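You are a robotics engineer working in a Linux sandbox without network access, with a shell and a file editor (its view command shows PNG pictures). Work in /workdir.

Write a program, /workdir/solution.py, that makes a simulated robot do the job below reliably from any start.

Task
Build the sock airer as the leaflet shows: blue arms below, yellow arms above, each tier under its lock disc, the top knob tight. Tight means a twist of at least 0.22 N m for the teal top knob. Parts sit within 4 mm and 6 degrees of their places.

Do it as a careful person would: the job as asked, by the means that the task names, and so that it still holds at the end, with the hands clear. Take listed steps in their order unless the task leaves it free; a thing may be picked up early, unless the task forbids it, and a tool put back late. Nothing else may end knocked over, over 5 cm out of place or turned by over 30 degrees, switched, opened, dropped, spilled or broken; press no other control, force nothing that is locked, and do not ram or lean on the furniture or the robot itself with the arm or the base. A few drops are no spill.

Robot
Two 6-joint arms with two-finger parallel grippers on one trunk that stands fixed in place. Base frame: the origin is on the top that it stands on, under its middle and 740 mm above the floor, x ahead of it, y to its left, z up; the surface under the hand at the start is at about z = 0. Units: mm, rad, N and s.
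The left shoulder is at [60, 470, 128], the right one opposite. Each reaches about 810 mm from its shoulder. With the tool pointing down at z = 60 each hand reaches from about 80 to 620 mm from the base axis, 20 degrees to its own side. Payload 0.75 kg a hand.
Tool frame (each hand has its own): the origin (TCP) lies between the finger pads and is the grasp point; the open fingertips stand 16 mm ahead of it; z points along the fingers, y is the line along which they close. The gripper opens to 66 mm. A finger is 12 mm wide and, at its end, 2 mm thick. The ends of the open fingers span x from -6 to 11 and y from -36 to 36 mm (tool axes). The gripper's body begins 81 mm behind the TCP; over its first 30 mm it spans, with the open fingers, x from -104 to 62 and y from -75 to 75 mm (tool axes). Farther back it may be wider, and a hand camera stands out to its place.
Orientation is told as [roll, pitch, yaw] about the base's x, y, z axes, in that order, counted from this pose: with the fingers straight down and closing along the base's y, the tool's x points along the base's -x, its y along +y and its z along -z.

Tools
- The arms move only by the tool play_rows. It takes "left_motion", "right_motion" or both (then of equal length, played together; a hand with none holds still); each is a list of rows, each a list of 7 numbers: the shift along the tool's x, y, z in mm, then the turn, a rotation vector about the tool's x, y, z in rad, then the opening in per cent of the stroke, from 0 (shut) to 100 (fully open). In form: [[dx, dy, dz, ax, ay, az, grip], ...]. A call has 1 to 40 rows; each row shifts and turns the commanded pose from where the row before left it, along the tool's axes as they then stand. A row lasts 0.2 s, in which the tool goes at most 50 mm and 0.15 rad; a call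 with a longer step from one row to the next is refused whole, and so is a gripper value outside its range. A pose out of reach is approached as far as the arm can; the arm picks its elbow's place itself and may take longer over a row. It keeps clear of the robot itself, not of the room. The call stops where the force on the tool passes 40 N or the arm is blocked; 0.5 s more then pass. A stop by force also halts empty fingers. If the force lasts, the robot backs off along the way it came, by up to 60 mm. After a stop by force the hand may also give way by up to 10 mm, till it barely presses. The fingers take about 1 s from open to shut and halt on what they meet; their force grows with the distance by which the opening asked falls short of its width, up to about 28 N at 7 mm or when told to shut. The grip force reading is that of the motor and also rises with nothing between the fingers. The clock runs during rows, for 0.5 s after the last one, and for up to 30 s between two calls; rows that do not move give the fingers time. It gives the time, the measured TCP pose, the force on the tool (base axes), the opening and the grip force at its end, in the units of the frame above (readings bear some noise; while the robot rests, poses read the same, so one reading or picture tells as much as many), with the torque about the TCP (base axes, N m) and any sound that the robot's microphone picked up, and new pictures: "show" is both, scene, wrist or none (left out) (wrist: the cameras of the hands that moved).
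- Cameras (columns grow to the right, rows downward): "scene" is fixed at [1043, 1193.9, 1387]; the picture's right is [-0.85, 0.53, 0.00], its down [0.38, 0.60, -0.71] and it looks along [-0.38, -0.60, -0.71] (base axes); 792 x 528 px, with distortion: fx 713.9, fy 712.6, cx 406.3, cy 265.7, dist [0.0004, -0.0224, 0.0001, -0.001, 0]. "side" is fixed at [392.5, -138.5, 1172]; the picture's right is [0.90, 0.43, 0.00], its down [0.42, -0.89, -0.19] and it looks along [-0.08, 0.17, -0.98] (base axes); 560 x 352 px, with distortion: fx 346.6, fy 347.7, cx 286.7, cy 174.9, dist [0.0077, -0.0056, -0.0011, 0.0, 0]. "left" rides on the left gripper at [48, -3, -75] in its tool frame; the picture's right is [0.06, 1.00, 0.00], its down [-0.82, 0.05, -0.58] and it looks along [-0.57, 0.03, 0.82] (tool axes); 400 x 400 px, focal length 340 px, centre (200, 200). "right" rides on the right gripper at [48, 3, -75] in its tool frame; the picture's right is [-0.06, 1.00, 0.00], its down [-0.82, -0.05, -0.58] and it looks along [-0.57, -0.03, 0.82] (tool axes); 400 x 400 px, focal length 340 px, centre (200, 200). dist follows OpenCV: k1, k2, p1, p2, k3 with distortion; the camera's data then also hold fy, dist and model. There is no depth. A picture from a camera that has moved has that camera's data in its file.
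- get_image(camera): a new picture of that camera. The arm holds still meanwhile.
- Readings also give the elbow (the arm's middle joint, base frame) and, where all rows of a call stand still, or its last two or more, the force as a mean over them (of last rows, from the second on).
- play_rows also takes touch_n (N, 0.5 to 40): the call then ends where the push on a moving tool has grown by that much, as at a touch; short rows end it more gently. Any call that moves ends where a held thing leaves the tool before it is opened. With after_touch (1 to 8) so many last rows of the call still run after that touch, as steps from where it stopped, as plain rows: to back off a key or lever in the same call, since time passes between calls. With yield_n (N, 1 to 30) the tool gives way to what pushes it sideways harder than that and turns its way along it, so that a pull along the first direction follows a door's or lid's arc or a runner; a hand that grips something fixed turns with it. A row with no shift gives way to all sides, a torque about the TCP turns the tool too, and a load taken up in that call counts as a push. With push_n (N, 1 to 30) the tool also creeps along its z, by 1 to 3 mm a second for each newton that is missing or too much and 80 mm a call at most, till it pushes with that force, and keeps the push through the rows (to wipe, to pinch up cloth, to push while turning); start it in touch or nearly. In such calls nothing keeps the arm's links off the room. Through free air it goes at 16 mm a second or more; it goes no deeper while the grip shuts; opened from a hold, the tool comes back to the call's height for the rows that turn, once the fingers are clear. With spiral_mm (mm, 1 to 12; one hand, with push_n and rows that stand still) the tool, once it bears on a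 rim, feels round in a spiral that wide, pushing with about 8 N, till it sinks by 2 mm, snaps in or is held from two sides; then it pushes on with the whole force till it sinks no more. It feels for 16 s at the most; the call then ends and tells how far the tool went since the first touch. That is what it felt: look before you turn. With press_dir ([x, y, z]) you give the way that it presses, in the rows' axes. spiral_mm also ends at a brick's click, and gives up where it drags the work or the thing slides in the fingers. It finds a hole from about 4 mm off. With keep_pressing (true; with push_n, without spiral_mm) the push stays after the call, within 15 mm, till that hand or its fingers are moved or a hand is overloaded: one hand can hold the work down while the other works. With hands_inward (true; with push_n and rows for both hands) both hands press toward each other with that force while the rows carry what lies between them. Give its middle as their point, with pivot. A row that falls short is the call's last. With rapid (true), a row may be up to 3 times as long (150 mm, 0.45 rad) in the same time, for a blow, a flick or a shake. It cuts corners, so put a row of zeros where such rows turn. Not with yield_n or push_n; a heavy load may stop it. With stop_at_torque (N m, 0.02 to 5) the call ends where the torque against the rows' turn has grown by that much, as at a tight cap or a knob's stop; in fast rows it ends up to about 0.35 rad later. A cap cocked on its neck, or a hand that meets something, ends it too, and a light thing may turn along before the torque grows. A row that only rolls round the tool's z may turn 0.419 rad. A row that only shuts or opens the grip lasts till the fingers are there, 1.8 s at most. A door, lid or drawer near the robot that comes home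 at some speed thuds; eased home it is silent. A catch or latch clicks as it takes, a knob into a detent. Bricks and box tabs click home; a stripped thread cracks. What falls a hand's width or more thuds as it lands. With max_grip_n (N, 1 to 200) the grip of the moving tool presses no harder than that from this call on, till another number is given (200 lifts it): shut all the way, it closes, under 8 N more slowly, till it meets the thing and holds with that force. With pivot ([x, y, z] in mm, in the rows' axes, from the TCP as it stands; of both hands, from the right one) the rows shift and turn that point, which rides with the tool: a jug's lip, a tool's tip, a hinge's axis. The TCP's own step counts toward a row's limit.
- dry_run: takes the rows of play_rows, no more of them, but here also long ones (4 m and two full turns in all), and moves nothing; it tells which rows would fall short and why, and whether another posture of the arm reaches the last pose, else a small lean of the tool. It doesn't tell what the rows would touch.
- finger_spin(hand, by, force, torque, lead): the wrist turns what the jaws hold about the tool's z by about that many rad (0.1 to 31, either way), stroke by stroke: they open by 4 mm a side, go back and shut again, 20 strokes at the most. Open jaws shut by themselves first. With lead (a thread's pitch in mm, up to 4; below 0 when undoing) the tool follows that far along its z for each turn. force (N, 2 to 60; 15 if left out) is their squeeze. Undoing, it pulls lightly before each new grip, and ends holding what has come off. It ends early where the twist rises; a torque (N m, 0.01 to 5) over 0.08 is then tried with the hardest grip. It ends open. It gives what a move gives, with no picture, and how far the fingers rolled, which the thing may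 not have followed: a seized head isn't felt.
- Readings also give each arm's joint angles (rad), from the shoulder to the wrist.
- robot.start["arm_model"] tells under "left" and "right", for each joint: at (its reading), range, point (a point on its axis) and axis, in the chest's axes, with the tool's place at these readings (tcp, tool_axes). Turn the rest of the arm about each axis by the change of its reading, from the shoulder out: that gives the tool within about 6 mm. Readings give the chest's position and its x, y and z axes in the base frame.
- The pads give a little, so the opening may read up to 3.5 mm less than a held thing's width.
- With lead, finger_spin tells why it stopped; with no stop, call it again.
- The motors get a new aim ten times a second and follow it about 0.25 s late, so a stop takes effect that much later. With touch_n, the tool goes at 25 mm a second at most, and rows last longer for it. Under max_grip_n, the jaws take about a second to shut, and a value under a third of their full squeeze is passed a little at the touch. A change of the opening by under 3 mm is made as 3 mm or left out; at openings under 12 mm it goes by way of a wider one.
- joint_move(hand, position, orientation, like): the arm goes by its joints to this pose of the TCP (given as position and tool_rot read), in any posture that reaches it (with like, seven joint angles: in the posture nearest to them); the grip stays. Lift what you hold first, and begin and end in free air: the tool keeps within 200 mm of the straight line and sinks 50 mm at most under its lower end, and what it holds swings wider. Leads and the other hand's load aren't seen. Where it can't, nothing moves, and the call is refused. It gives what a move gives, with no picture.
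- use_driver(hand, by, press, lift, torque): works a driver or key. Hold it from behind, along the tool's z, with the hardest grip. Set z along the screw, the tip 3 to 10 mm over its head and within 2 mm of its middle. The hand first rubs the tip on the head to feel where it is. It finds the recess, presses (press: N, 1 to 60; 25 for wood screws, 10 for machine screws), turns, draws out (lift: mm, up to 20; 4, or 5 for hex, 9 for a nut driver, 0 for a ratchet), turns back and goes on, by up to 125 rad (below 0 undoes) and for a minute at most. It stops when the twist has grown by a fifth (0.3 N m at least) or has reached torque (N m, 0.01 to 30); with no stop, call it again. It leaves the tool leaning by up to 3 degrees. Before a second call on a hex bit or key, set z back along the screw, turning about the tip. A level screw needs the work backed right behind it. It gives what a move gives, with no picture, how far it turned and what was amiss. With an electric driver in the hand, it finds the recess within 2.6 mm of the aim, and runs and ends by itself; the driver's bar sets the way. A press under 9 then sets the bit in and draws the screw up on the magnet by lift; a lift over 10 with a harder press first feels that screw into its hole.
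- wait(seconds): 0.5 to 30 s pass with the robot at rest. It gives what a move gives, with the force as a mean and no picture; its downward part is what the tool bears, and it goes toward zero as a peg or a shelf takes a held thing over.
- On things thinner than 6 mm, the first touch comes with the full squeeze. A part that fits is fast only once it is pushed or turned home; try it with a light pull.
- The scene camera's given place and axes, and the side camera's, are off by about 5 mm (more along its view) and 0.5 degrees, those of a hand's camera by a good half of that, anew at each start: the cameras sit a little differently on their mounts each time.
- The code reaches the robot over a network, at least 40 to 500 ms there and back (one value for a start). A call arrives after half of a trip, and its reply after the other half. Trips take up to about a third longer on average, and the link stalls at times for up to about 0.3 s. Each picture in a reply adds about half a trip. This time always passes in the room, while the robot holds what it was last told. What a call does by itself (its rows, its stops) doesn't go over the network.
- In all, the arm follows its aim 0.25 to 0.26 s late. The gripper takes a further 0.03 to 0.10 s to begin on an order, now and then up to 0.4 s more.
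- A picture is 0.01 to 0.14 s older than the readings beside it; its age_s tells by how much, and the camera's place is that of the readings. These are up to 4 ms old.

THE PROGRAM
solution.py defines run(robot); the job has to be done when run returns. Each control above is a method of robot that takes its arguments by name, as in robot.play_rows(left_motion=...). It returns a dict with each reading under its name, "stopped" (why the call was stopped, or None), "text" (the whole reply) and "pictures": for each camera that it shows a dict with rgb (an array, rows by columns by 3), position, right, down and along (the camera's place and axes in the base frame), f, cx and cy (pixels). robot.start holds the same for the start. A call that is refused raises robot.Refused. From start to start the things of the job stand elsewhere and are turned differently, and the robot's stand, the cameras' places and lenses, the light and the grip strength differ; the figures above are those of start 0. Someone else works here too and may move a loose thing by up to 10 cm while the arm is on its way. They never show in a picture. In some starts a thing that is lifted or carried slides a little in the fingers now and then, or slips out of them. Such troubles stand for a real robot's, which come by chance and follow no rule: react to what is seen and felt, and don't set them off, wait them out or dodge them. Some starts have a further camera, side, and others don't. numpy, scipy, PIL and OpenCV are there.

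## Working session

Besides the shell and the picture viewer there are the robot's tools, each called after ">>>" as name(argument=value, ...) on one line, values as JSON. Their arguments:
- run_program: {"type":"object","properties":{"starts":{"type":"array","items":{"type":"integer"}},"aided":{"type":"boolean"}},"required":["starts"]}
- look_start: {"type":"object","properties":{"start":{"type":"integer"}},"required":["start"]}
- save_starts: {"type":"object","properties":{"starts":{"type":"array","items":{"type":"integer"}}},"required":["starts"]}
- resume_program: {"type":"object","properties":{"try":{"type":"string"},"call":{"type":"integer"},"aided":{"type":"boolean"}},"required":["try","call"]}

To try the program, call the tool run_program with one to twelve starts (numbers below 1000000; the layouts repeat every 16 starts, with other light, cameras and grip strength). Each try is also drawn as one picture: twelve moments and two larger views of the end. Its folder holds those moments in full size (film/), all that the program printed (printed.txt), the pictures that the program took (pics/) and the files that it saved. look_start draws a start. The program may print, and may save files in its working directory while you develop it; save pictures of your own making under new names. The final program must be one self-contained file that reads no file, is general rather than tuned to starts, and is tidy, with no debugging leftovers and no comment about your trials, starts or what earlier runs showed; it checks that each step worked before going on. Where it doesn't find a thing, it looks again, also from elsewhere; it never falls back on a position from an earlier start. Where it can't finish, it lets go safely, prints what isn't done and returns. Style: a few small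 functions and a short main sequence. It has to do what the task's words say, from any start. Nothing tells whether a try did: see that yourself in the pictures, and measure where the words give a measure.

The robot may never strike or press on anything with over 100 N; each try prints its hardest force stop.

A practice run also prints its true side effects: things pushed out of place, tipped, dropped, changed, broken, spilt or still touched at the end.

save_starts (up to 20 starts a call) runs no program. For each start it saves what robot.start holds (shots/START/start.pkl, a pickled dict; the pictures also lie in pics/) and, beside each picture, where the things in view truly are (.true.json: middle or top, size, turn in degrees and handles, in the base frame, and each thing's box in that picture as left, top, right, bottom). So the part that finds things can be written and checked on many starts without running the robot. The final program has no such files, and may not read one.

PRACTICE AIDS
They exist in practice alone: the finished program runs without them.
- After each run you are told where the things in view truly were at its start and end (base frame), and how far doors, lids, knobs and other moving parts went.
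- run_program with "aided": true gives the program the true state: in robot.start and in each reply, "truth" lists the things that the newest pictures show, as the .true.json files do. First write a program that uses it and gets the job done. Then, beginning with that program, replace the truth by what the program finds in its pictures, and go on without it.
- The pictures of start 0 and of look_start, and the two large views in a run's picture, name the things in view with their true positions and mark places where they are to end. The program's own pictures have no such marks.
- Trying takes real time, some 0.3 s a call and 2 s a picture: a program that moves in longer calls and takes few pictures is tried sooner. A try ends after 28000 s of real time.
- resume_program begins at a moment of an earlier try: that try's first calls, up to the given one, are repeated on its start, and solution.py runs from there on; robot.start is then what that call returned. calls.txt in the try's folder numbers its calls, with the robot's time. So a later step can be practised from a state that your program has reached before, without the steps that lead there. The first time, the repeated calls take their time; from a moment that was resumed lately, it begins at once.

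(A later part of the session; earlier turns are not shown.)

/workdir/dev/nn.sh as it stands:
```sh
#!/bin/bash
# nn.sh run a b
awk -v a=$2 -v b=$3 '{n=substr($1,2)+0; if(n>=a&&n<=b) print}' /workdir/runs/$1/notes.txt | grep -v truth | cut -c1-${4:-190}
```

>>> run_program(starts=[27,31,32,33,34,35,36,37,38,39,41,42], aided=true)

```text
start 27: the program ran to its end; ended at 2084 s after 944 calls; force stops 0; side effects: none; picture: runs/028_start27/film.png
truly, at the start (base frame, mm): airer foot middle [229.0, 24.0, 31.0], turned 93.0 degrees; teal drip dish middle [46.0, -206.0, 15.0], turned 82.0 degrees; long airer pole middle [40.0, 185.0, 111.0], turned 74.0 degrees; white hub middle [411.0, 187.0, 12.0], turned 111.0 degrees; long blue arm middle [423.0, -241.0, 33.0], turned 102.0 degrees; long blue arm middle [380.0, -250.0, 33.0], turned 102.0 degrees; long blue arm middle [337.0, -259.0, 33.0], turned 102.0 degrees; long blue arm middle [294.0, -268.0, 33.0], turned 102.0 degrees; long blue arm middle [250.0, -277.0, 33.0], turned 102.0 degrees; long blue arm middle [207.0, -286.0, 33.0], turned 102.0 degrees; grey lock disc middle [401.0, -54.0, 5.0], turned -146.0 degrees; short airer pole middle [60.0, 252.0, 88.0], turned 74.0 degrees; white hub middle [419.0, 50.0, 12.0], turned 85.0 degrees; short yellow arm middle [404.0, 310.0, 33.0], turned 92.0 degrees; short yellow arm middle [360.0, 308.0, 33.0], turned 92.0 degrees; short yellow arm middle [316.0, 307.0, 33.0], turned 92.0 degrees
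truly, at the end (base frame, mm): airer foot middle [175.0, 50.0, 31.0], turned 90.0 degrees; teal drip dish middle [175.0, 49.0, 37.0], turned -101.0 degrees; long airer pole middle [175.0, 50.0, 129.0], turned 86.0 degrees; white hub middle [175.0, 50.0, 292.0], turned 85.0 degrees; long blue arm middle [168.0, -35.0, 156.0], turned -95.0 degrees; long blue arm middle [98.0, 14.0, 156.0], turned -155.0 degrees; long blue arm middle [244.0, 1.0, 156.0], turned -35.0 degrees; long blue arm middle [105.0, 98.0, 156.0], turned 145.0 degrees; long blue arm middle [182.0, 134.0, 156.0], turned 85.0 degrees; long blue arm middle [251.0, 86.0, 156.0], turned 25.0 degrees; grey lock disc middle [174.0, 50.0, 321.0], turned -90.0 degrees; short airer pole middle [174.0, 50.0, 267.0], turned -34.0 degrees; white hub middle [175.0, 50.0, 161.0], turned -35.0 degrees; short yellow arm middle [118.0, 24.0, 289.0], turned -155.0 degrees; short yellow arm middle [225.0, 14.0, 289.0], turned -35.0 degrees; short yellow arm middle [180.0, 112.0, 289.0], turned 85.0 degrees
Trouble: the fingers missed the lock disc
Trouble: the lock disc is not where it was
Trouble: no free way for the left hand
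Trouble: the foot is not where it was put
Trouble: the hub has slipped out

start 31: the program ran to its end; ended at 1825 s after 847 calls; force stops 0; side effects: none; picture: runs/028_start31/film.png
truly, at the start (base frame, mm): airer foot middle [184.0, 75.0, 31.0], turned 93.0 degrees; teal drip dish middle [62.0, -250.0, 15.0], turned 86.0 degrees; long airer pole middle [-2.0, 226.0, 111.0], turned 97.0 degrees; white hub middle [309.0, -110.0, 12.0], turned -90.0 degrees; long blue arm middle [453.0, -289.0, 33.0], turned 90.0 degrees; long blue arm middle [409.0, -290.0, 33.0], turned 90.0 degrees; long blue arm middle [365.0, -290.0, 33.0], turned 90.0 degrees; long blue arm middle [321.0, -290.0, 33.0], turned 90.0 degrees; long blue arm middle [277.0, -290.0, 33.0], turned 90.0 degrees; long blue arm middle [233.0, -291.0, 33.0], turned 90.0 degrees; grey lock disc middle [409.0, 196.0, 5.0], turned -140.0 degrees; short airer pole middle [-10.0, 295.0, 88.0], turned 97.0 degrees; white hub middle [356.0, 82.0, 12.0], turned -85.0 degrees; short yellow arm middle [453.0, 358.0, 33.0], turned 87.0 degrees; short yellow arm middle [409.0, 360.0, 33.0], turned 87.0 degrees; short yellow arm middle [365.0, 362.0, 33.0], turned 87.0 degrees
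truly, at the end (base frame, mm): airer foot middle [175.0, 47.0, 31.0], turned 90.0 degrees; teal drip dish middle [176.0, 47.0, 37.0], turned -64.0 degrees; long airer pole middle [175.0, 47.0, 129.0], turned 27.0 degrees; white hub middle [175.0, 47.0, 292.0], turned -34.0 degrees; long blue arm middle [171.0, -38.0, 156.0], turned -93.0 degrees; long blue arm middle [100.0, 9.0, 156.0], turned -153.0 degrees; long blue arm middle [246.0, 1.0, 156.0], turned -33.0 degrees; long blue arm middle [105.0, 93.0, 156.0], turned 147.0 degrees; long blue arm middle [251.0, 85.0, 156.0], turned 27.0 degrees; long blue arm middle [181.0, 132.0, 156.0], turned 87.0 degrees; grey lock disc middle [175.0, 47.0, 321.0], turned -87.0 degrees; short airer pole middle [175.0, 47.0, 267.0], turned 147.0 degrees; white hub middle [176.0, 47.0, 161.0], turned -93.0 degrees; short yellow arm middle [179.0, 109.0, 289.0], turned 87.0 degrees; short yellow arm middle [124.0, 81.0, 289.0], turned 146.0 degrees; short yellow arm middle [231.0, 75.0, 289.0], turned 27.0 degrees
Trouble: the hub is not where it was

start 32: the program ran to its end; ended at 2657 s after 800 calls; force stops 0; side effects: sa long1 on the floor; picture: runs/028_start32/film.png
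truly, at the start (base frame, mm): airer foot middle [220.0, 150.0, 31.0], turned 90.0 degrees; teal drip dish middle [47.0, -190.0, 15.0], turned -97.0 degrees; long airer pole middle [8.0, 246.0, 111.0], turned 113.0 degrees; white hub middle [310.0, -6.0, 12.0], turned 55.0 degrees; long blue arm middle [417.0, -188.0, 33.0], turned 84.0 degrees; long blue arm middle [373.0, -183.0, 33.0], turned 84.0 degrees; long blue arm middle [329.0, -178.0, 33.0], turned 84.0 degrees; long blue arm middle [285.0, -173.0, 33.0], turned 84.0 degrees; long blue arm middle [242.0, -169.0, 33.0], turned 84.0 degrees; long blue arm middle [198.0, -164.0, 33.0], turned 84.0 degrees; grey lock disc middle [147.0, 331.0, 5.0], turned -111.0 degrees; short airer pole middle [-20.0, 311.0, 88.0], turned 113.0 degrees; white hub middle [455.0, 133.0, 12.0], turned -144.0 degrees; short yellow arm middle [431.0, 412.0, 33.0], turned 88.0 degrees; short yellow arm middle [387.0, 413.0, 33.0], turned 88.0 degrees; short yellow arm middle [343.0, 415.0, 33.0], turned 88.0 degrees
truly, at the end (base frame, mm): airer foot middle [171.0, 53.0, 31.0], turned 88.0 degrees; teal drip dish middle [171.0, 52.0, 37.0], turned 125.0 degrees; long airer pole middle [171.0, 53.0, 129.0], turned 147.0 degrees; white hub middle [171.0, 53.0, 161.0], turned -93.0 degrees; long blue arm middle [545.0, -364.0, -735.0], turned -10.0 degrees; long blue arm middle [96.0, 14.0, 158.0], turned -153.0 degrees; long blue arm middle [242.0, 7.0, 158.0], turned -33.0 degrees; long blue arm middle [100.0, 98.0, 155.0], turned 147.0 degrees; long blue arm middle [246.0, 91.0, 155.0], turned 27.0 degrees; long blue arm middle [175.0, 137.0, 154.0], turned 87.0 degrees; grey lock disc middle [147.0, 331.0, 5.0], turned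 -111.0 degrees; short airer pole middle [-20.0, 311.0, 88.0], turned 113.0 degrees; white hub middle [455.0, 133.0, 12.0], turned -144.0 degrees; short yellow arm middle [431.0, 412.0, 33.0], turned 88.0 degrees; short yellow arm middle [387.0, 413.0, 33.0], turned 88.0 degrees; short yellow arm middle [343.0, 415.0, 33.0], turned 88.0 degrees
Trouble: cannot see the hub
Trouble: the blue arm is not where it was put
Trouble: the fingers missed the blue arm
Trouble: cannot find the blue arm
Trouble: cannot find the blue arm
Trouble: cannot find the blue arm
Trouble: cannot find the blue arm
gave up on the blue arm

start 33: the program ran to its end; ended at 2340 s after 1068 calls; force stops 1, the hardest at 40 N; side effects: none; picture: runs/028_start33/film.png
truly, at the start (base frame, mm): airer foot middle [179.0, 46.0, 31.0], turned 78.0 degrees; teal drip dish middle [19.0, -203.0, 15.0], turned 94.0 degrees; long airer pole middle [6.0, 212.0, 111.0], turned 58.0 degrees; white hub middle [396.0, 1.0, 12.0], turned 166.0 degrees; long blue arm middle [416.0, -313.0, 33.0], turned 82.0 degrees; long blue arm middle [373.0, -307.0, 33.0], turned 82.0 degrees; long blue arm middle [329.0, -301.0, 33.0], turned 82.0 degrees; long blue arm middle [285.0, -295.0, 33.0], turned 82.0 degrees; long blue arm middle [242.0, -289.0, 33.0], turned 82.0 degrees; long blue arm middle [198.0, -283.0, 33.0], turned 82.0 degrees; grey lock disc middle [157.0, 233.0, 5.0], turned 23.0 degrees; short airer pole middle [43.0, 272.0, 88.0], turned 58.0 degrees; white hub middle [385.0, 109.0, 12.0], turned 62.0 degrees; short yellow arm middle [446.0, 337.0, 33.0], turned 92.0 degrees; short yellow arm middle [402.0, 335.0, 33.0], turned 92.0 degrees; short yellow arm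 middle [358.0, 334.0, 33.0], turned 92.0 degrees
truly, at the end (base frame, mm): airer foot middle [179.0, 46.0, 31.0], turned 77.0 degrees; teal drip dish middle [178.0, 46.0, 37.0], turned -174.0 degrees; long airer pole middle [179.0, 46.0, 129.0], turned 78.0 degrees; white hub middle [179.0, 46.0, 292.0], turned -42.0 degrees; long blue arm middle [157.0, -36.0, 156.0], turned -104.0 degrees; long blue arm middle [97.0, 23.0, 156.0], turned -164.0 degrees; long blue arm middle [239.0, -13.0, 156.0], turned -45.0 degrees; long blue arm middle [118.0, 105.0, 156.0], turned 136.0 degrees; long blue arm middle [260.0, 68.0, 156.0], turned 16.0 degrees; long blue arm middle [200.0, 128.0, 156.0], turned 75.0 degrees; grey lock disc middle [180.0, 46.0, 191.0], turned -130.0 degrees; short airer pole middle [179.0, 46.0, 267.0], turned -39.0 degrees; white hub middle [179.0, 46.0, 161.0], turned 136.0 degrees; short yellow arm middle [192.0, 106.0, 290.0], turned 78.0 degrees; short yellow arm middle [237.0, 65.0, 289.0], turned 18.0 degrees; short yellow arm middle [120.0, 27.0, 290.0], turned -162.0 degrees
Trouble: lost hold of the hub
Trouble: cannot see the hub
Trouble: cannot see the hub

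start 34: the program ran to its end; ended at 2057 s after 837 calls; force stops 0; side effects: none; picture: runs/028_start34/film.png
truly, at the start (base frame, mm): airer foot middle [176.0, 24.0, 31.0], turned 177.0 degrees; teal drip dish middle [81.0, -254.0, 15.0], turned 86.0 degrees; long airer pole middle [79.0, 231.0, 111.0], turned 106.0 degrees; white hub middle [452.0, -123.0, 12.0], turned -20.0 degrees; long blue arm middle [467.0, -346.0, 33.0], turned 82.0 degrees; long blue arm middle [424.0, -340.0, 33.0], turned 82.0 degrees; long blue arm middle [380.0, -335.0, 33.0], turned 82.0 degrees; long blue arm middle [337.0, -329.0, 33.0], turned 82.0 degrees; long blue arm middle [293.0, -323.0, 33.0], turned 82.0 degrees; long blue arm middle [249.0, -317.0, 33.0], turned 82.0 degrees; grey lock disc middle [264.0, -171.0, 5.0], turned 141.0 degrees; short airer pole middle [59.0, 298.0, 88.0], turned 106.0 degrees; white hub middle [490.0, 13.0, 12.0], turned 8.0 degrees; short yellow arm middle [437.0, 361.0, 33.0], turned 117.0 degrees; short yellow arm middle [398.0, 341.0, 33.0], turned 117.0 degrees; short yellow arm middle [358.0, 321.0, 33.0], turned 117.0 degrees
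truly, at the end (base frame, mm): airer foot middle [176.0, 24.0, 31.0], turned 177.0 degrees; teal drip dish middle [177.0, 24.0, 37.0], turned -158.0 degrees; long airer pole middle [176.0, 24.0, 129.0], turned 115.0 degrees; white hub middle [176.0, 24.0, 161.0], turned -7.0 degrees; long blue arm middle [126.0, -44.0, 156.0], turned -127.0 degrees; long blue arm middle [210.0, -54.0, 156.0], turned -67.0 degrees; long blue arm middle [92.0, 34.0, 156.0], turned 173.0 degrees; long blue arm middle [260.0, 14.0, 156.0], turned -7.0 degrees; long blue arm middle [142.0, 102.0, 156.0], turned 113.0 degrees; long blue arm middle [227.0, 92.0, 156.0], turned 53.0 degrees; grey lock disc middle [177.0, 23.0, 190.0], turned -160.0 degrees; short airer pole middle [176.0, 24.0, 267.0], turned -126.0 degrees; white hub middle [176.0, 24.0, 292.0], turned -5.0 degrees; short yellow arm middle [149.0, 80.0, 289.0], turned 115.0 degrees; short yellow arm middle [202.0, -32.0, 289.0], turned -65.0 degrees; short yellow arm middle [238.0, 19.0, 289.0], turned -4.0 degrees
Trouble: the hub has slipped out
Trouble: the blue arm has not stayed on its seat

start 35: the program ran to its end; ended at 2110 s after 823 calls; force stops 0; side effects: none; picture: runs/028_start35/film.png
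truly, at the start (base frame, mm): airer foot middle [222.0, 1.0, 31.0], turned 180.0 degrees; teal drip dish middle [-1.0, -184.0, 15.0], turned 82.0 degrees; long airer pole middle [-16.0, 110.0, 111.0], turned 75.0 degrees; white hub middle [375.0, -45.0, 12.0], turned 153.0 degrees; long blue arm middle [380.0, -209.0, 33.0], turned 112.0 degrees; long blue arm middle [339.0, -225.0, 33.0], turned 112.0 degrees; long blue arm middle [299.0, -242.0, 33.0], turned 112.0 degrees; long blue arm middle [258.0, -258.0, 33.0], turned 112.0 degrees; long blue arm middle [217.0, -274.0, 33.0], turned 112.0 degrees; long blue arm middle [176.0, -291.0, 33.0], turned 112.0 degrees; grey lock disc middle [365.0, 53.0, 5.0], turned 77.0 degrees; short airer pole middle [2.0, 178.0, 88.0], turned 75.0 degrees; white hub middle [378.0, 150.0, 12.0], turned 62.0 degrees; short yellow arm middle [318.0, 358.0, 33.0], turned 107.0 degrees; short yellow arm middle [276.0, 345.0, 33.0], turned 107.0 degrees; short yellow arm middle [233.0, 333.0, 33.0], turned 107.0 degrees
truly, at the end (base frame, mm): airer foot middle [179.0, 23.0, 31.0], turned 159.0 degrees; teal drip dish middle [180.0, 22.0, 37.0], turned -15.0 degrees; long airer pole middle [179.0, 23.0, 129.0], turned 99.0 degrees; white hub middle [179.0, 23.0, 161.0], turned 160.0 degrees; long blue arm middle [114.0, -32.0, 156.0], turned -140.0 degrees; long blue arm middle [99.0, 52.0, 156.0], turned 160.0 degrees; long blue arm middle [165.0, 106.0, 156.0], turned 100.0 degrees; long blue arm middle [244.0, 77.0, 156.0], turned 40.0 degrees; long blue arm middle [258.0, -7.0, 156.0], turned -20.0 degrees; long blue arm middle [193.0, -61.0, 156.0], turned -80.0 degrees; grey lock disc middle [273.0, 466.0, 5.0],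 turned -143.0 degrees; short airer pole middle [179.0, 21.0, 267.0], turned 99.0 degrees; white hub middle [179.0, 20.0, 293.0], turned -21.0 degrees; short yellow arm middle [188.0, -40.0, 285.0], turned -81.0 degrees; short yellow arm middle [272.0, 273.0, 5.0], turned 125.0 degrees; short yellow arm middle [131.0, -18.0, 287.0], turned -141.0 degrees
Trouble: the blue arm has slipped out
Trouble: the yellow arm has slipped out
Trouble: the yellow arm has slipped out
Trouble: no place to look from
Trouble: the yellow arm is not where it was put
Trouble: no way to move the yellow arm
Trouble: no way to move the yellow arm
Trouble: no way to move the yellow arm
gave up on the yellow arm

start 36: the program ran to its end; ended at 2093 s after 952 calls; force stops 0; side effects: none; picture: runs/028_start36/film.png
truly, at the start (base frame, mm): airer foot middle [252.0, -30.0, 31.0], turned -97.0 degrees; teal drip dish middle [-34.0, -266.0, 15.0], turned 16.0 degrees; long airer pole middle [-25.0, 230.0, 111.0], turned 56.0 degrees; white hub middle [427.0, -36.0, 12.0], turned 179.0 degrees; long blue arm middle [438.0, -234.0, 33.0], turned 108.0 degrees; long blue arm middle [396.0, -248.0, 33.0], turned 108.0 degrees; long blue arm middle [354.0, -261.0, 33.0], turned 108.0 degrees; long blue arm middle [312.0, -275.0, 33.0], turned 108.0 degrees; long blue arm middle [271.0, -288.0, 33.0], turned 108.0 degrees; long blue arm middle [229.0, -302.0, 33.0], turned 108.0 degrees; grey lock disc middle [248.0, 134.0, 5.0], turned 118.0 degrees; short airer pole middle [15.0, 288.0, 88.0], turned 56.0 degrees; white hub middle [419.0, 151.0, 12.0], turned 116.0 degrees; short yellow arm middle [373.0, 397.0, 33.0], turned 108.0 degrees; short yellow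 arm middle [331.0, 383.0, 33.0], turned 108.0 degrees; short yellow arm middle [289.0, 369.0, 33.0], turned 108.0 degrees
truly, at the end (base frame, mm): airer foot middle [161.0, 46.0, 31.0], turned -92.0 degrees; teal drip dish middle [161.0, 47.0, 37.0], turned -90.0 degrees; long airer pole middle [161.0, 46.0, 129.0], turned 88.0 degrees; white hub middle [161.0, 46.0, 292.0], turned -153.0 degrees; long blue arm middle [156.0, -38.0, 156.0], turned -93.0 degrees; long blue arm middle [85.0, 8.0, 156.0], turned -153.0 degrees; long blue arm middle [231.0, 0.0, 156.0], turned -33.0 degrees; long blue arm middle [236.0, 85.0, 156.0], turned 27.0 degrees; long blue arm middle [164.0, 131.0, 156.0], turned 87.0 degrees; long blue arm middle [89.0, 92.0, 156.0], turned 147.0 degrees; grey lock disc middle [160.0, 46.0, 191.0], turned -159.0 degrees; short airer pole middle [160.0, 46.0, 267.0], turned -32.0 degrees; white hub middle [160.0, 46.0, 161.0], turned 87.0 degrees; short yellow arm middle [108.0, 80.0, 290.0], turned 147.0 degrees; short yellow arm middle [157.0, -15.0, 290.0], turned -93.0 degrees; short yellow arm middle [215.0, 74.0, 289.0], turned 27.0 degrees
Trouble: the lock disc is not where it was

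start 37: the program ran to its end; ended at 1971 s after 895 calls; force stops 0; side effects: none; picture: runs/028_start37/film.png
truly, at the start (base frame, mm): airer foot middle [233.0, 62.0, 31.0], turned 92.0 degrees; teal drip dish middle [38.0, -234.0, 15.0], turned 69.0 degrees; long airer pole middle [75.0, 166.0, 111.0], turned 118.0 degrees; white hub middle [410.0, -62.0, 12.0], turned -19.0 degrees; long blue arm middle [450.0, -263.0, 33.0], turned 88.0 degrees; long blue arm middle [406.0, -261.0, 33.0], turned 88.0 degrees; long blue arm middle [362.0, -259.0, 33.0], turned 88.0 degrees; long blue arm middle [318.0, -258.0, 33.0], turned 88.0 degrees; long blue arm middle [274.0, -256.0, 33.0], turned 88.0 degrees; long blue arm middle [230.0, -254.0, 33.0], turned 88.0 degrees; grey lock disc middle [388.0, 123.0, 5.0], turned 36.0 degrees; short airer pole middle [42.0, 228.0, 88.0], turned 118.0 degrees; white hub middle [221.0, -91.0, 12.0], turned 108.0 degrees; short yellow arm middle [439.0, 336.0, 33.0], turned 81.0 degrees; short yellow arm middle [396.0, 343.0, 33.0], turned 81.0 degrees; short yellow arm middle [352.0, 349.0, 33.0], turned 81.0 degrees
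truly, at the end (base frame, mm): airer foot middle [176.0, 52.0, 31.0], turned 89.0 degrees; teal drip dish middle [176.0, 52.0, 37.0], turned -97.0 degrees; long airer pole middle [176.0, 53.0, 129.0], turned 27.0 degrees; white hub middle [176.0, 52.0, 292.0], turned 27.0 degrees; long blue arm middle [172.0, -32.0, 156.0], turned -93.0 degrees; long blue arm middle [101.0, 15.0, 156.0], turned -153.0 degrees; long blue arm middle [247.0, 6.0, 156.0], turned -33.0 degrees; long blue arm middle [106.0, 99.0, 156.0], turned 147.0 degrees; long blue arm middle [253.0, 90.0, 156.0], turned 27.0 degrees; long blue arm middle [182.0, 137.0, 156.0], turned 87.0 degrees; grey lock disc middle [176.0, 52.0, 321.0], turned 75.0 degrees; short airer pole middle [176.0, 53.0, 267.0], turned 27.0 degrees; white hub middle [177.0, 53.0, 161.0], turned -93.0 degrees; short yellow arm middle [180.0, 115.0, 289.0], turned 87.0 degrees; short yellow arm middle [124.0, 87.0, 289.0], turned 147.0 degrees; short yellow arm middle [232.0, 81.0, 289.0], turned 27.0 degrees
Trouble: the lock disc is not where it was

start 38: the program ran to its end; ended at 2160 s after 921 calls; force stops 0; side effects: none; picture: runs/028_start38/film.png
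truly, at the start (base frame, mm): airer foot middle [247.0, 58.0, 31.0], turned -81.0 degrees; teal drip dish middle [-19.0, -225.0, 15.0], turned 113.0 degrees; long airer pole middle [14.0, 248.0, 111.0], turned 114.0 degrees; white hub middle [339.0, -107.0, 12.0], turned 152.0 degrees; long blue arm middle [374.0, -287.0, 33.0], turned 80.0 degrees; long blue arm middle [331.0, -280.0, 33.0], turned 80.0 degrees; long blue arm middle [287.0, -272.0, 33.0], turned 80.0 degrees; long blue arm middle [244.0, -265.0, 33.0], turned 80.0 degrees; long blue arm middle [201.0, -257.0, 33.0], turned 80.0 degrees; long blue arm middle [157.0, -250.0, 33.0], turned 80.0 degrees; grey lock disc middle [414.0, 10.0, 5.0], turned -53.0 degrees; short airer pole middle [-14.0, 312.0, 88.0], turned 114.0 degrees; white hub middle [160.0, 247.0, 12.0], turned -88.0 degrees; short yellow arm middle [403.0, 366.0, 33.0], turned 96.0 degrees; short yellow arm middle [359.0, 362.0, 33.0], turned 96.0 degrees; short yellow arm middle [315.0, 357.0, 33.0], turned 96.0 degrees
truly, at the end (base frame, mm): airer foot middle [167.0, 50.0, 31.0], turned -90.0 degrees; teal drip dish middle [167.0, 50.0, 37.0], turned -51.0 degrees; long airer pole middle [167.0, 50.0, 129.0], turned 146.0 degrees; white hub middle [167.0, 50.0, 292.0], turned 23.0 degrees; long blue arm middle [161.0, -35.0, 156.0], turned -94.0 degrees; long blue arm middle [91.0, 13.0, 156.0], turned -154.0 degrees; long blue arm middle [97.0, 97.0, 156.0], turned 146.0 degrees; long blue arm middle [244.0, 86.0, 156.0], turned 26.0 degrees; long blue arm middle [174.0, 134.0, 156.0], turned 86.0 degrees; long blue arm middle [237.0, 2.0, 156.0], turned -34.0 degrees; grey lock disc middle [168.0, 50.0, 321.0], turned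 103.0 degrees; short airer pole middle [167.0, 50.0, 267.0], turned -153.0 degrees; white hub middle [167.0, 50.0, 161.0], turned 146.0 degrees; short yellow arm middle [118.0, 87.0, 289.0], turned 144.0 degrees; short yellow arm middle [225.0, 75.0, 289.0], turned 23.0 degrees; short yellow arm middle [111.0, 26.0, 289.0], turned -157.0 degrees
Trouble: the hub has slipped out
Trouble: the hub is not where it was
Trouble: no free way for the left hand

start 39: the program ran to its end; ended at 1853 s after 739 calls; force stops 0; side effects: sa short6 is still touched; picture: runs/028_start39/film.png
truly, at the start (base frame, mm): airer foot middle [220.0, 50.0, 31.0], turned 90.0 degrees; teal drip dish middle [49.0, -245.0, 15.0], turned 94.0 degrees; long airer pole middle [107.0, 235.0, 111.0], turned 100.0 degrees; white hub middle [436.0, -52.0, 12.0], turned -97.0 degrees; long blue arm middle [439.0, -248.0, 33.0], turned 88.0 degrees; long blue arm middle [395.0, -247.0, 33.0], turned 88.0 degrees; long blue arm middle [351.0, -245.0, 33.0], turned 88.0 degrees; long blue arm middle [307.0, -244.0, 33.0], turned 88.0 degrees; long blue arm middle [263.0, -242.0, 33.0], turned 88.0 degrees; long blue arm middle [219.0, -241.0, 33.0], turned 88.0 degrees; grey lock disc middle [388.0, 81.0, 5.0], turned -57.0 degrees; short airer pole middle [95.0, 304.0, 88.0], turned 100.0 degrees; white hub middle [354.0, -100.0, 12.0], turned 174.0 degrees; short yellow arm middle [410.0, 329.0, 33.0], turned 66.0 degrees; short yellow arm middle [370.0, 346.0, 33.0], turned 66.0 degrees; short yellow arm middle [329.0, 364.0, 33.0], turned 66.0 degrees
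truly, at the end (base frame, mm): airer foot middle [180.0, 52.0, 31.0], turned 89.0 degrees; teal drip dish middle [180.0, 51.0, 37.0], turned -53.0 degrees; long airer pole middle [180.0, 51.0, 129.0], turned 149.0 degrees; white hub middle [181.0, 50.0, 293.0], turned -92.0 degrees; long blue arm middle [178.0, -33.0, 156.0], turned -91.0 degrees; long blue arm middle [105.0, 11.0, 156.0], turned -151.0 degrees; long blue arm middle [252.0, 7.0, 156.0], turned -31.0 degrees; long blue arm middle [107.0, 95.0, 156.0], turned 149.0 degrees; long blue arm middle [254.0, 92.0, 156.0], turned 29.0 degrees; long blue arm middle [182.0, 136.0, 156.0], turned 89.0 degrees; grey lock disc middle [5.0, 253.0, 5.0], turned 78.0 degrees; short airer pole middle [180.0, 50.0, 267.0], turned -31.0 degrees; white hub middle [180.0, 51.0, 161.0], turned -91.0 degrees; short yellow arm middle [406.0, 334.0, 33.0], turned 64.0 degrees; short yellow arm middle [366.0, 353.0, 33.0], turned 64.0 degrees; short yellow arm middle [179.0, -12.0, 286.0], turned -92.0 degrees
Trouble: the blue arm has slipped out
Trouble: the fingers missed the yellow arm
Trouble: the fingers missed the yellow arm
Trouble: the fingers missed the yellow arm
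Trouble: the fingers missed the yellow arm
Trouble: cannot see the hub
Trouble: the yellow arm is not where it was put
Trouble: no way to move the yellow arm
gave up on the yellow arm

start 41: the program ran to its end; ended at 2177 s after 756 calls; force stops 0; side effects: none; picture: runs/028_start41/film.png
truly, at the start (base frame, mm): airer foot middle [185.0, 2.0, 31.0], turned 96.0 degrees; teal drip dish middle [19.0, -232.0, 15.0], turned -5.0 degrees; long airer pole middle [-82.0, 112.0, 111.0], turned 79.0 degrees; white hub middle [276.0, -175.0, 12.0], turned 141.0 degrees; long blue arm middle [395.0, -323.0, 33.0], turned 93.0 degrees; long blue arm middle [351.0, -325.0, 33.0], turned 93.0 degrees; long blue arm middle [307.0, -327.0, 33.0], turned 93.0 degrees; long blue arm middle [263.0, -329.0, 33.0], turned 93.0 degrees; long blue arm middle [219.0, -331.0, 33.0], turned 93.0 degrees; long blue arm middle [175.0, -333.0, 33.0], turned 93.0 degrees; grey lock disc middle [340.0, 35.0, 5.0], turned 0.0 degrees; short airer pole middle [-69.0, 181.0, 88.0], turned 79.0 degrees; white hub middle [360.0, -55.0, 12.0], turned 1.0 degrees; short yellow arm middle [347.0, 299.0, 33.0], turned 92.0 degrees; short yellow arm middle [303.0, 297.0, 33.0], turned 92.0 degrees; short yellow arm middle [259.0, 296.0, 33.0], turned 92.0 degrees
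truly, at the end (base frame, mm): airer foot middle [185.0, 2.0, 31.0], turned 96.0 degrees; teal drip dish middle [184.0, 2.0, 37.0], turned -149.0 degrees; long airer pole middle [185.0, 2.0, 129.0], turned 38.0 degrees; white hub middle [185.0, 1.0, 293.0], turned 40.0 degrees; long blue arm middle [119.0, -50.0, 156.0], turned -141.0 degrees; long blue arm middle [264.0, -29.0, 156.0], turned -22.0 degrees; long blue arm middle [106.0, 33.0, 156.0], turned 159.0 degrees; long blue arm middle [251.0, 55.0, 156.0], turned 38.0 degrees; long blue arm middle [172.0, 86.0, 156.0], turned 99.0 degrees; long blue arm middle [198.0, -82.0, 156.0], turned -81.0 degrees; grey lock disc middle [185.0, 3.0, 190.0], turned 7.0 degrees; short airer pole middle [185.0, 1.0, 267.0], turned 160.0 degrees; white hub middle [185.0, 2.0, 161.0], turned 39.0 degrees; short yellow arm middle [138.0, -39.0, 287.0], turned -140.0 degrees; short yellow arm middle [196.0, -60.0, 286.0], turned -80.0 degrees; short yellow arm middle [260.0, 296.0, 33.0], turned 92.0 degrees
Trouble: the blue arm has slipped out
Trouble: the yellow arm has slipped out
Trouble: no way to move the yellow arm
Trouble: no way to move the yellow arm
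Trouble: no way to move the yellow arm
Trouble: no way to move the yellow arm
Trouble: no way to move the yellow arm
Trouble: the yellow arm has slipped out
gave up on the yellow arm

start 42: the program ran to its end; ended at 2020 s after 877 calls; force stops 0; side effects: none; picture: runs/028_start42/film.png
truly, at the start (base frame, mm): airer foot middle [186.0, 79.0, 31.0], turned 95.0 degrees; teal drip dish middle [50.0, -187.0, 15.0], turned 96.0 degrees; long airer pole middle [0.0, 231.0, 111.0], turned 116.0 degrees; white hub middle [392.0, -124.0, 12.0], turned 70.0 degrees; long blue arm middle [432.0, -288.0, 33.0], turned 82.0 degrees; long blue arm middle [388.0, -282.0, 33.0], turned 82.0 degrees; long blue arm middle [344.0, -276.0, 33.0], turned 82.0 degrees; long blue arm middle [301.0, -270.0, 33.0], turned 82.0 degrees; long blue arm middle [257.0, -264.0, 33.0], turned 82.0 degrees; long blue arm middle [213.0, -258.0, 33.0], turned 82.0 degrees; grey lock disc middle [258.0, -130.0, 5.0], turned 176.0 degrees; short airer pole middle [-30.0, 294.0, 88.0], turned 116.0 degrees; white hub middle [432.0, 159.0, 12.0], turned 107.0 degrees; short yellow arm middle [374.0, 374.0, 33.0], turned 106.0 degrees; short yellow arm middle [332.0, 361.0, 33.0], turned 106.0 degrees; short yellow arm middle [290.0, 349.0, 33.0], turned 106.0 degrees
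truly, at the end (base frame, mm): airer foot middle [172.0, 51.0, 31.0], turned 89.0 degrees; teal drip dish middle [172.0, 50.0, 37.0], turned -38.0 degrees; long airer pole middle [171.0, 51.0, 129.0], turned 149.0 degrees; white hub middle [172.0, 51.0, 161.0], turned 149.0 degrees; long blue arm middle [170.0, -34.0, 156.0], turned -91.0 degrees; long blue arm middle [97.0, 10.0, 156.0], turned -151.0 degrees; long blue arm middle [244.0, 6.0, 156.0], turned -31.0 degrees; long blue arm middle [99.0, 95.0, 156.0], turned 149.0 degrees; long blue arm middle [246.0, 92.0, 156.0], turned 29.0 degrees; long blue arm middle [174.0, 135.0, 156.0], turned 89.0 degrees; grey lock disc middle [172.0, 50.0, 190.0], turned -39.0 degrees; short airer pole middle [172.0, 51.0, 267.0], turned -151.0 degrees; white hub middle [172.0, 50.0, 292.0], turned 149.0 degrees; short yellow arm middle [226.0, 80.0, 289.0], turned 29.0 degrees; short yellow arm middle [171.0, -12.0, 289.0], turned -91.0 degrees; short yellow arm middle [118.0, 20.0, 289.0], turned -151.0 degrees
```

```bash
cd /workdir; for s in 32 35 39 41; do echo "== $s"; grep -n -E "TROUBLE|GONE|FOUND|FAILED|>>" runs/028_start$s/notes.txt | cut -d: -f2- | cut -c1-170; done
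```

```text
== 32
[356] TROUBLE cannot see the hub
[369]    >> ['heard: thud']
[370] TROUBLE the blue arm is not where it was put
[372] GONE blue arm [ 410.38 -259.44   49.99]
[382] FOUND [ 406.83 -255.4    44.69] 5.118522708846015
[396] TROUBLE the fingers missed the blue arm
[398] GONE blue arm [ 426.55 -220.53   43.88]
[497] TROUBLE cannot find the blue arm
[499] GONE blue arm [ 434.16 -154.61   20.  ]
[599] TROUBLE cannot find the blue arm
[601] GONE blue arm [ 500.36 -154.61   20.  ]
[698] TROUBLE cannot find the blue arm
[700] GONE blue arm [ 566.56 -154.61   20.  ]
[799] TROUBLE cannot find the blue arm
[799] FAILED gave up on the blue arm
== 35
[327]    >> ['stopped in row 7 (right hand): the held thing left the tool; the commanded pose is now the measured one']
[327] TROUBLE the blue arm has slipped out
[329] GONE blue arm [ 315.54 -304.03   93.87]
[351] FOUND [ 322.16 -311.54   34.92] 22.798600720508936
[693]    >> ['stopped in row 7 (left hand): the held thing left the tool; the commanded pose is now the measured one']
[693] TROUBLE the yellow arm has slipped out
[695] GONE yellow arm [285.58 304.29  95.77]
[702] FOUND [297.7  263.32  41.9 ] 7.025637032309523
[714]    >> ['stopped in row 6 (left hand): the held thing left the tool; the commanded pose is now the measured one']
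[714] TROUBLE the yellow arm has slipped out
[716] GONE yellow arm [297.65 262.7   79.79]
[727] FOUND [299.09 252.92  41.27] 7.097343796568348
[743] TROUBLE no place to look from
[752] TROUBLE the yellow arm is not where it was put
[754] GONE yellow arm [303.04 245.24  39.89]
[774] FOUND [279.62 226.39   7.33] 96.3950357238445
[779] TROUBLE no way to move the yellow arm
[781] GONE yellow arm [279.8  226.46   7.31]
[795] FOUND [277.13 227.39   8.7 ] 82.38372123454701
[800] TROUBLE no way to move the yellow arm
[802] GONE yellow arm [278.51 227.56   8.6 ]
[816] FOUND [279.69 227.1    6.75] 93.54733544531128
[822] TROUBLE no way to move the yellow arm
[822] FAILED gave up on the yellow arm
== 39
[370]    >> ['stopped in row 6 (right hand): the held thing left the tool; the commanded pose is now the measured one']
[370] TROUBLE the blue arm has slipped out
[372] GONE blue arm [ 435.29 -311.72   90.16]
[379] FOUND [ 436.26 -315.8    49.58] 0.5715881631398531
[556]    >> ["left hand out of reach, approached as far as the arm can: row 2 (row 2: the arm would meet the robot's body; short by 7.0 mm and 0.0 rad)"]
[560]    >> ["left hand out of reach, approached as far as the arm can: row 2 (row 2: the arm would meet the robot's body; short by 4.0 mm and 0.0 rad)"]
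[561]    >> ["left hand out of reach, approached as far as the arm can: row 4 (row 4: the arm would meet the robot's body; short by 4.0 mm and 0.0 rad)"]
[563]    >> ["left hand out of reach, approached as far as the arm can: row 1 (row 1: the arm would meet the robot's body; short by 3.0 mm and 0.0 rad)"]
[564]    >> ["left hand out of reach, approached as far as the arm can: row 5 (row 5: the arm would meet the robot's body; short by 4.0 mm and 0.0 rad)"]
[565]    >> ["left hand out of reach, approached as far as the arm can: row 2 (row 2: the arm would meet the robot's body; short by 3.0 mm and 0.0 rad)"]
[566]    >> ["left hand out of reach, approached as far as the arm can: row 1 (row 1: the arm would meet the robot's body; short by 3.0 mm and 0.0 rad)"]
[567]    >> ["left hand out of reach, approached as far as the arm can: row 5 (row 5: the arm would meet the robot's body; short by 4.0 mm and 0.0 rad)"]
[568]    >> ["left hand out of reach, approached as far as the arm can: row 6 (row 6: the arm would meet the robot's body; short by 3.0 mm and 0.0 rad)"]
[569] TROUBLE the fingers missed the yellow arm
[571] GONE yellow arm [185.68 380.72  50.02]
[578] FOUND [187.62 380.04  51.23] 2.8205080918332643
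[583]    >> ["left hand out of reach, approached as far as the arm can: row 2 (row 2: the arm would meet the robot's body; short by 7.0 mm and 0.0 rad)"]
[586]    >> ["left hand out of reach, approached as far as the arm can: row 2 (row 2: the arm would meet the robot's body; short by 4.0 mm and 0.0 rad)"]
[587]    >> ["left hand out of reach, approached as far as the arm can: row 5 (row 5: the arm would meet the robot's body; short by 3.0 mm and 0.0 rad)"]
[591]    >> ["left hand out of reach, approached as far as the arm can: row 2 (row 2: the arm would meet the robot's body; short by 5.0 mm and 0.0 rad)"]
[592]    >> ["left hand out of reach, approached as far as the arm can: row 5 (row 5: the arm would meet the robot's body; short by 4.0 mm and 0.017 rad)"]
[593]    >> ["left hand out of reach, approached as far as the arm can: row 1 (row 1: the arm would meet the robot's body; short by 4.0 mm and 0.017 rad)"]
[594]    >> ["left hand out of reach, approached as far as the arm can: row 1 (row 1: the arm would meet the robot's body; short by 4.0 mm and 0.017 rad)"]
[595]    >> ["left hand out of reach, approached as far as the arm can: row 1 (row 1: the arm would meet the robot's body; short by 4.0 mm and 0.017 rad)"]
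[596]    >> ["left hand out of reach, approached as far as the arm can: row 5 (row 5: the arm would meet the robot's body; short by 5.0 mm and 0.017 rad)"]
[597] TROUBLE the fingers missed the yellow arm
[599] GONE yellow arm [186.08 380.13  51.26]
[607] FOUND [186.08 380.15  49.19] 1.8233018017630316
[618]    >> ["left hand out of reach, approached as far as the arm can: row 2 (row 2: the arm would meet the robot's body; short by 8.0 mm and 0.0 rad)"]
[622]    >> ["left hand out of reach, approached as far as the arm can: row 1 (row 1: the arm would meet the robot's body; short by 4.0 mm and 0.0 rad)"]
[623]    >> ["left hand out of reach, approached as far as the arm can: row 1 (row 1: the arm would meet the robot's body; short by 4.0 mm and 0.017 rad)"]
[624]    >> ["left hand out of reach, approached as far as the arm can: row 1 (row 1: the arm would meet the robot's body; short by 3.0 mm and 0.017 rad)"]
[625]    >> ["left hand out of reach, approached as far as the arm can: row 1 (row 1: the arm would meet the robot's body; short by 4.0 mm and 0.017 rad)"]
[626]    >> ["left hand out of reach, approached as far as the arm can: row 1 (row 1: the arm would meet the robot's body; short by 4.0 mm and 0.017 rad)"]
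[627]    >> ["left hand out of reach, approached as far as the arm can: row 1 (row 1: the arm would meet the robot's body; short by 4.0 mm and 0.017 rad)"]
[628]    >> ["left hand out of reach, approached as far as the arm can: row 1 (row 1: the arm would meet the robot's body; short by 6.0 mm and 0.0 rad)"]
[629]    >> ["left hand out of reach, approached as far as the arm can: row 1 (row 1: the arm would meet the robot's body; short by 7.0 mm and 0.017 rad)"]
[630]    >> ["left hand out of reach, approached as far as the arm can: row 1 (row 1: the arm would meet the robot's body; short by 7.0 mm and 0.017 rad)"]
[631]    >> ["left hand out of reach, approached as far as the arm can: row 1 (row 1: the arm would meet the robot's body; short by 6.0 mm and 0.017 rad)"]
[632]    >> ["left hand out of reach, approached as far as the arm can: row 1 (row 1: the arm would meet the robot's body; short by 6.0 mm and 0.017 rad)"]
[633]    >> ["left hand out of reach, approached as far as the arm can: row 1 (row 1: the arm would meet the robot's body; short by 7.0 mm and 0.017 rad)"]
[634] TROUBLE the fingers missed the yellow arm
[636] GONE yellow arm [185.59 380.94  50.  ]
[644] FOUND [186.47 381.15  50.26] 0.5059808021835175
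[655]    >> ["left hand out of reach, approached as far as the arm can: row 2 (row 2: the arm would meet the robot's body; short by 7.0 mm and 0.0 rad)"]
[659]    >> ["left hand out of reach, approached as far as the arm can: row 2 (row 2: the arm would meet the robot's body; short by 4.0 mm and 0.0 rad)"]
[661]    >> ["left hand out of reach, approached as far as the arm can: row 1 (row 1: the arm would meet the robot's body; short by 4.0 mm and 0.0 rad)"]
[662]    >> ["left hand out of reach, approached as far as the arm can: row 1 (row 1: the arm would meet the robot's body; short by 4.0 mm and 0.0 rad)"]
[663]    >> ["left hand out of reach, approached as far as the arm can: row 1 (row 1: the arm would meet the robot's body; short by 4.0 mm and 0.0 rad)"]
[664]    >> ["left hand out of reach, approached as far as the arm can: row 1 (row 1: the arm would meet the robot's body; short by 5.0 mm and 0.0 rad)"]
[665]    >> ["left hand out of reach, approached as far as the arm can: row 1 (row 1: the arm would meet the robot's body; short by 3.0 mm and 0.0 rad)"]
[666]    >> ["left hand out of reach, approached as far as the arm can: row 1 (row 1: the arm would meet the robot's body; short by 4.0 mm and 0.0 rad)"]
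[667] TROUBLE the fingers missed the yellow arm
[669] GONE yellow arm [186.04 380.84  50.25]
[678] FOUND [186.23 381.02  50.79] 0.6413772243551308
[688]    >> ["left hand out of reach, approached as far as the arm can: row 2 (row 2: the arm would meet the robot's body; short by 6.0 mm and 0.0 rad)"]
[692]    >> ["left hand out of reach, approached as far as the arm can: row 1 (row 1: the arm would meet the robot's body; short by 5.0 mm and 0.0 rad)"]
[693]    >> ["left hand out of reach, approached as far as the arm can: row 5 (row 5: the arm would meet the robot's body; short by 3.0 mm and 0.0 rad)"]
[697]    >> ["left hand out of reach, approached as far as the arm can: row 1 (row 1: the arm would meet the robot's body; short by 7.0 mm and 0.017 rad)"]
[702]    >> ['left hand out of reach, approached as far as the arm can: row 1 (row 1: joint 5 at its end (1 is at the shoulder); short by 6.0 mm and 0.017 rad)']
[703] TROUBLE cannot see the hub
[704]    >> ['left hand out of reach, approached as far as the arm can: row 1 (row 1: joint 5 at its end (1 is at the shoulder); short by 18.0 mm and 0.017 rad)']
[705]    >> ['left hand out of reach, approached as far as the arm can: row 1 (row 1: joint 5 at its end (1 is at the shoulder); short by 10.0 mm and 0.035 rad)']
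[706]    >> ['left hand out of reach, approached as far as the arm can: row 1 (row 1: joint 5 at its end (1 is at the shoulder); short by 11.0 mm and 0.017 rad)']
[723] TROUBLE the yellow arm is not where it was put
[725] GONE yellow arm [186.36 379.58  50.93]
[732] FOUND [210.28 374.05  42.01] 19.541490212038614
[738] TROUBLE no way to move the yellow arm
[738] FAILED gave up on the yellow arm
== 41
[363]    >> ["right hand out of reach, approached as far as the arm can: row 3 (row 3: the arm would meet the robot's body; short by 6.0 mm and 0.0 rad)"]
[369]    >> ['stopped in row 7 (right hand): the held thing left the tool; the commanded pose is now the measured one']
[369] TROUBLE the blue arm has slipped out
[371] GONE blue arm [ 174.54 -398.17   91.79]
[378] FOUND [ 172.95 -394.28   49.5 ] 0.39131428025584153
[383]    >> ["right hand out of reach, approached as far as the arm can: row 3 (row 3: the arm would meet the robot's body; short by 6.0 mm and 0.0 rad)"]
[592]    >> ['heard: thud', 'stopped in row 6 (left hand): the held thing left the tool; the commanded pose is now the measured one']
[592] TROUBLE the yellow arm has slipped out
[594] GONE yellow arm [194.53 182.67 207.26]
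[607] FOUND [274.39 116.2    3.22] 92.74527427282229
[607] TROUBLE no way to move the yellow arm
[609] GONE yellow arm [274.39 116.2    3.22]
[622] FOUND [275.06 117.93   4.7 ] 81.63833747290748
[630] TROUBLE no way to move the yellow arm
[632] GONE yellow arm [275.34 118.67   6.13]
[645] FOUND [274.48 119.97   9.33] 82.36296127508444
[652] TROUBLE no way to move the yellow arm
[654] GONE yellow arm [274.42 119.31   7.98]
[667] FOUND [274.44 120.55  10.11] 85.19913302260471
[674] TROUBLE no way to move the yellow arm
[676] GONE yellow arm [274.27 119.59   8.18]
[690] FOUND [274.32 119.73   8.78] 83.46922402170546
[696] TROUBLE no way to move the yellow arm
[698] GONE yellow arm [274.31 119.11   7.46]
[712] FOUND [274.88 116.97   3.91] 90.11387650700702
[752]    >> ['stopped in row 12 (left hand): the held thing left the tool; the commanded pose is now the measured one']
[752] TROUBLE the yellow arm has slipped out
[752] FAILED gave up on the yellow arm
```

```bash
cd /workdir; bash dev/nn.sh 028_start32 340 398 200
```

```text
[340] see right blue arm(0.85,114,2.0mm,1.8d) hub(0.80,47,2.2mm,0.2d) long pole(0.79,34,2.2mm,0.1d)
[340] RESULT blue arm [ 0.14 -0.34  0.07] [ 0.05 -1.52 -0.64]
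[340] CHECKPOINT
[340] PLAN blue arm right 1.1218310502413442 [13.   0.  16.5] 0.0 [ 1. -0.  0.]
[344] see right blue arm(1.00,47,0.4mm,0.3d)
[345]       reach 0 1.5 [ 0.51  0.67 -1.39]
[346] see right blue arm(1.00,46,0.5mm,0.1d)
[347]       reach 0 1.5 [ 0.12  0.81 -0.09]
[348]       reach 0 1.3 [0.48 0.02 1.32]
[349]       reach 1 1.3 [ 1.38 -0.88  0.71]
[350]       reach 2 1.3 [ 0.5  -0.04  0.22]
[350] at grasp right t 820.2 [ 412.44 -245.83   66.69] err [ 0.46 -0.07  0.21] [ 0.16 -0.17 -0.08] F [0.8 0.5 1. ] T [-0.08  0.11  0.  ] w 27.0
[352] lifted right t 823.8 [ 411.4  -245.55  107.65]  F [ 0.5  0.6 -3.7] T [ 0.06 -0.05  0.01] w 9.0
[353] see right blue arm(1.00,30,0.1mm,0.2d)
[353] HOLD blue arm [ 0.11 -0.   -0.01] [ 0.    0.05 -0.14]
[353] peek [30.  0.  0.] 0.30952380952380953
[356] see right blue arm(0.87,30,0.2mm,0.0d)
[356] HOLD blue arm [-0.17 -0.01  0.  ] [ 0.01 -0.03 -0.03]
[356] see right
[356] see right
[356] TROUBLE cannot see the hub
[360]       reach 0 1.5 [ 0.43 -1.08  1.84]
[361]       reach 0 1.5 [ 3.64  1.15 12.56]
[362]       reach 1 1.5 [ 4.59 -2.68  5.49]
[363]       reach 2 1.5 [ 1.72 -0.14  0.41]
[364]       reach 3 1.5 [-0.95  1.71 -1.43]
[365]       reach 4 1.5 [-2.04  0.27 -1.55]
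[366]       reach 5 1.5 [-1.08  1.49 -1.63]
[367] set down right t 862.1 [ 411.72 -246.99   63.68] err [-0.22 -0.77 -0.91] [ 0.11 -0.16  0.11] F [ 0.4 -1.4  7.6] T [0.13 0.16 0.01] w 9.0
[369]    >> ['heard: thud']
[370] see right !blue arm(0.34,38,0.0mm,0.0d)
[370] see right !blue arm(0.38,36,0.0mm,0.0d)
[370] TROUBLE the blue arm is not where it was put
[372] GONE blue arm [ 410.38 -259.44   49.99]
[374] see right
[374] see right blue arm(0.56,90,10.3mm,1.9d)
[374] see right blue arm(0.61,120,12.4mm,14.3d)
[376] see right hub(0.97,116,2.7mm,0.3d)
[376] see right blue arm(0.60,126,6.7mm,3.3d)
[376] see right blue arm(0.58,123,5.5mm,5.3d)
[378] see right
[378] see right !blue arm(0.06,94,0.0mm,0.0d)
[378] see right !blue arm(0.05,91,0.0mm,0.0d)
[380] see right
[380] see right !blue arm(0.48,81,0.0mm,0.0d)
[380] see right !blue arm(0.48,81,0.0mm,0.0d)
[382] see right hub(0.94,122,1.3mm,0.2d) dish(0.97,95,2.3mm,0.2d)
[382] see right !blue arm(0.09,97,0.0mm,0.0d)
[382] see right !blue arm(0.08,95,0.0mm,0.0d)
[382] FOUND [ 406.83 -255.4    44.69] 5.118522708846015
[385] see left hub(0.94,59,0.6mm,0.4d) dish(1.00,107,1.3mm,0.2d) blue arm(0.94,38,0.6mm,0.5d) blue arm(1.00,45,0.7mm,0.6d) blue arm(1.00,80,0.7mm,0.6d) blue arm(0.95,25,0.4mm,0.4d) blue arm(0.85,48,0.
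[388] see right hub(0.81,66,0.9mm,0.4d) dish(0.98,101,1.3mm,0.3d) blue arm(1.00,26,0.8mm,0.3d) blue arm(1.00,26,0.8mm,0.4d) blue arm(0.99,20,1.1mm,1.2d) blue arm(0.95,56,0.9mm,0.5d) blue arm(0.91,24,1
[388] PLAN blue arm right 1.1660501934929994 [13.   0.  16.5] 0.0 [ 1. -0.  0.]
[391] see right !blue arm(0.21,41,0.0mm,0.0d)
[391] see right blue arm(0.58,25,27.1mm,3.8d)
[392]       reach 0 1.5 [-1.02  0.91 -0.13]
[393] see right blue arm(0.59,45,3.2mm,3.4d)
[393] see right blue arm(0.97,40,14.6mm,3.9d)
[394]       reach 0 1.5 [-0.21  1.    2.31]
[395]       reach 0 1.3 [ 1.24 -0.16  0.1 ]
[395] at grasp right t 946.4 [ 428.36 -206.98   59.83] err [ 1.23 -0.21  0.09] [ 0.26 -0.02 -0.09] F [0.  0.5 1. ] T [-0.01  0.09 -0.03] w 27.0
[396] TROUBLE the fingers missed the blue arm
[398] GONE blue arm [ 426.55 -220.53   43.88]
```

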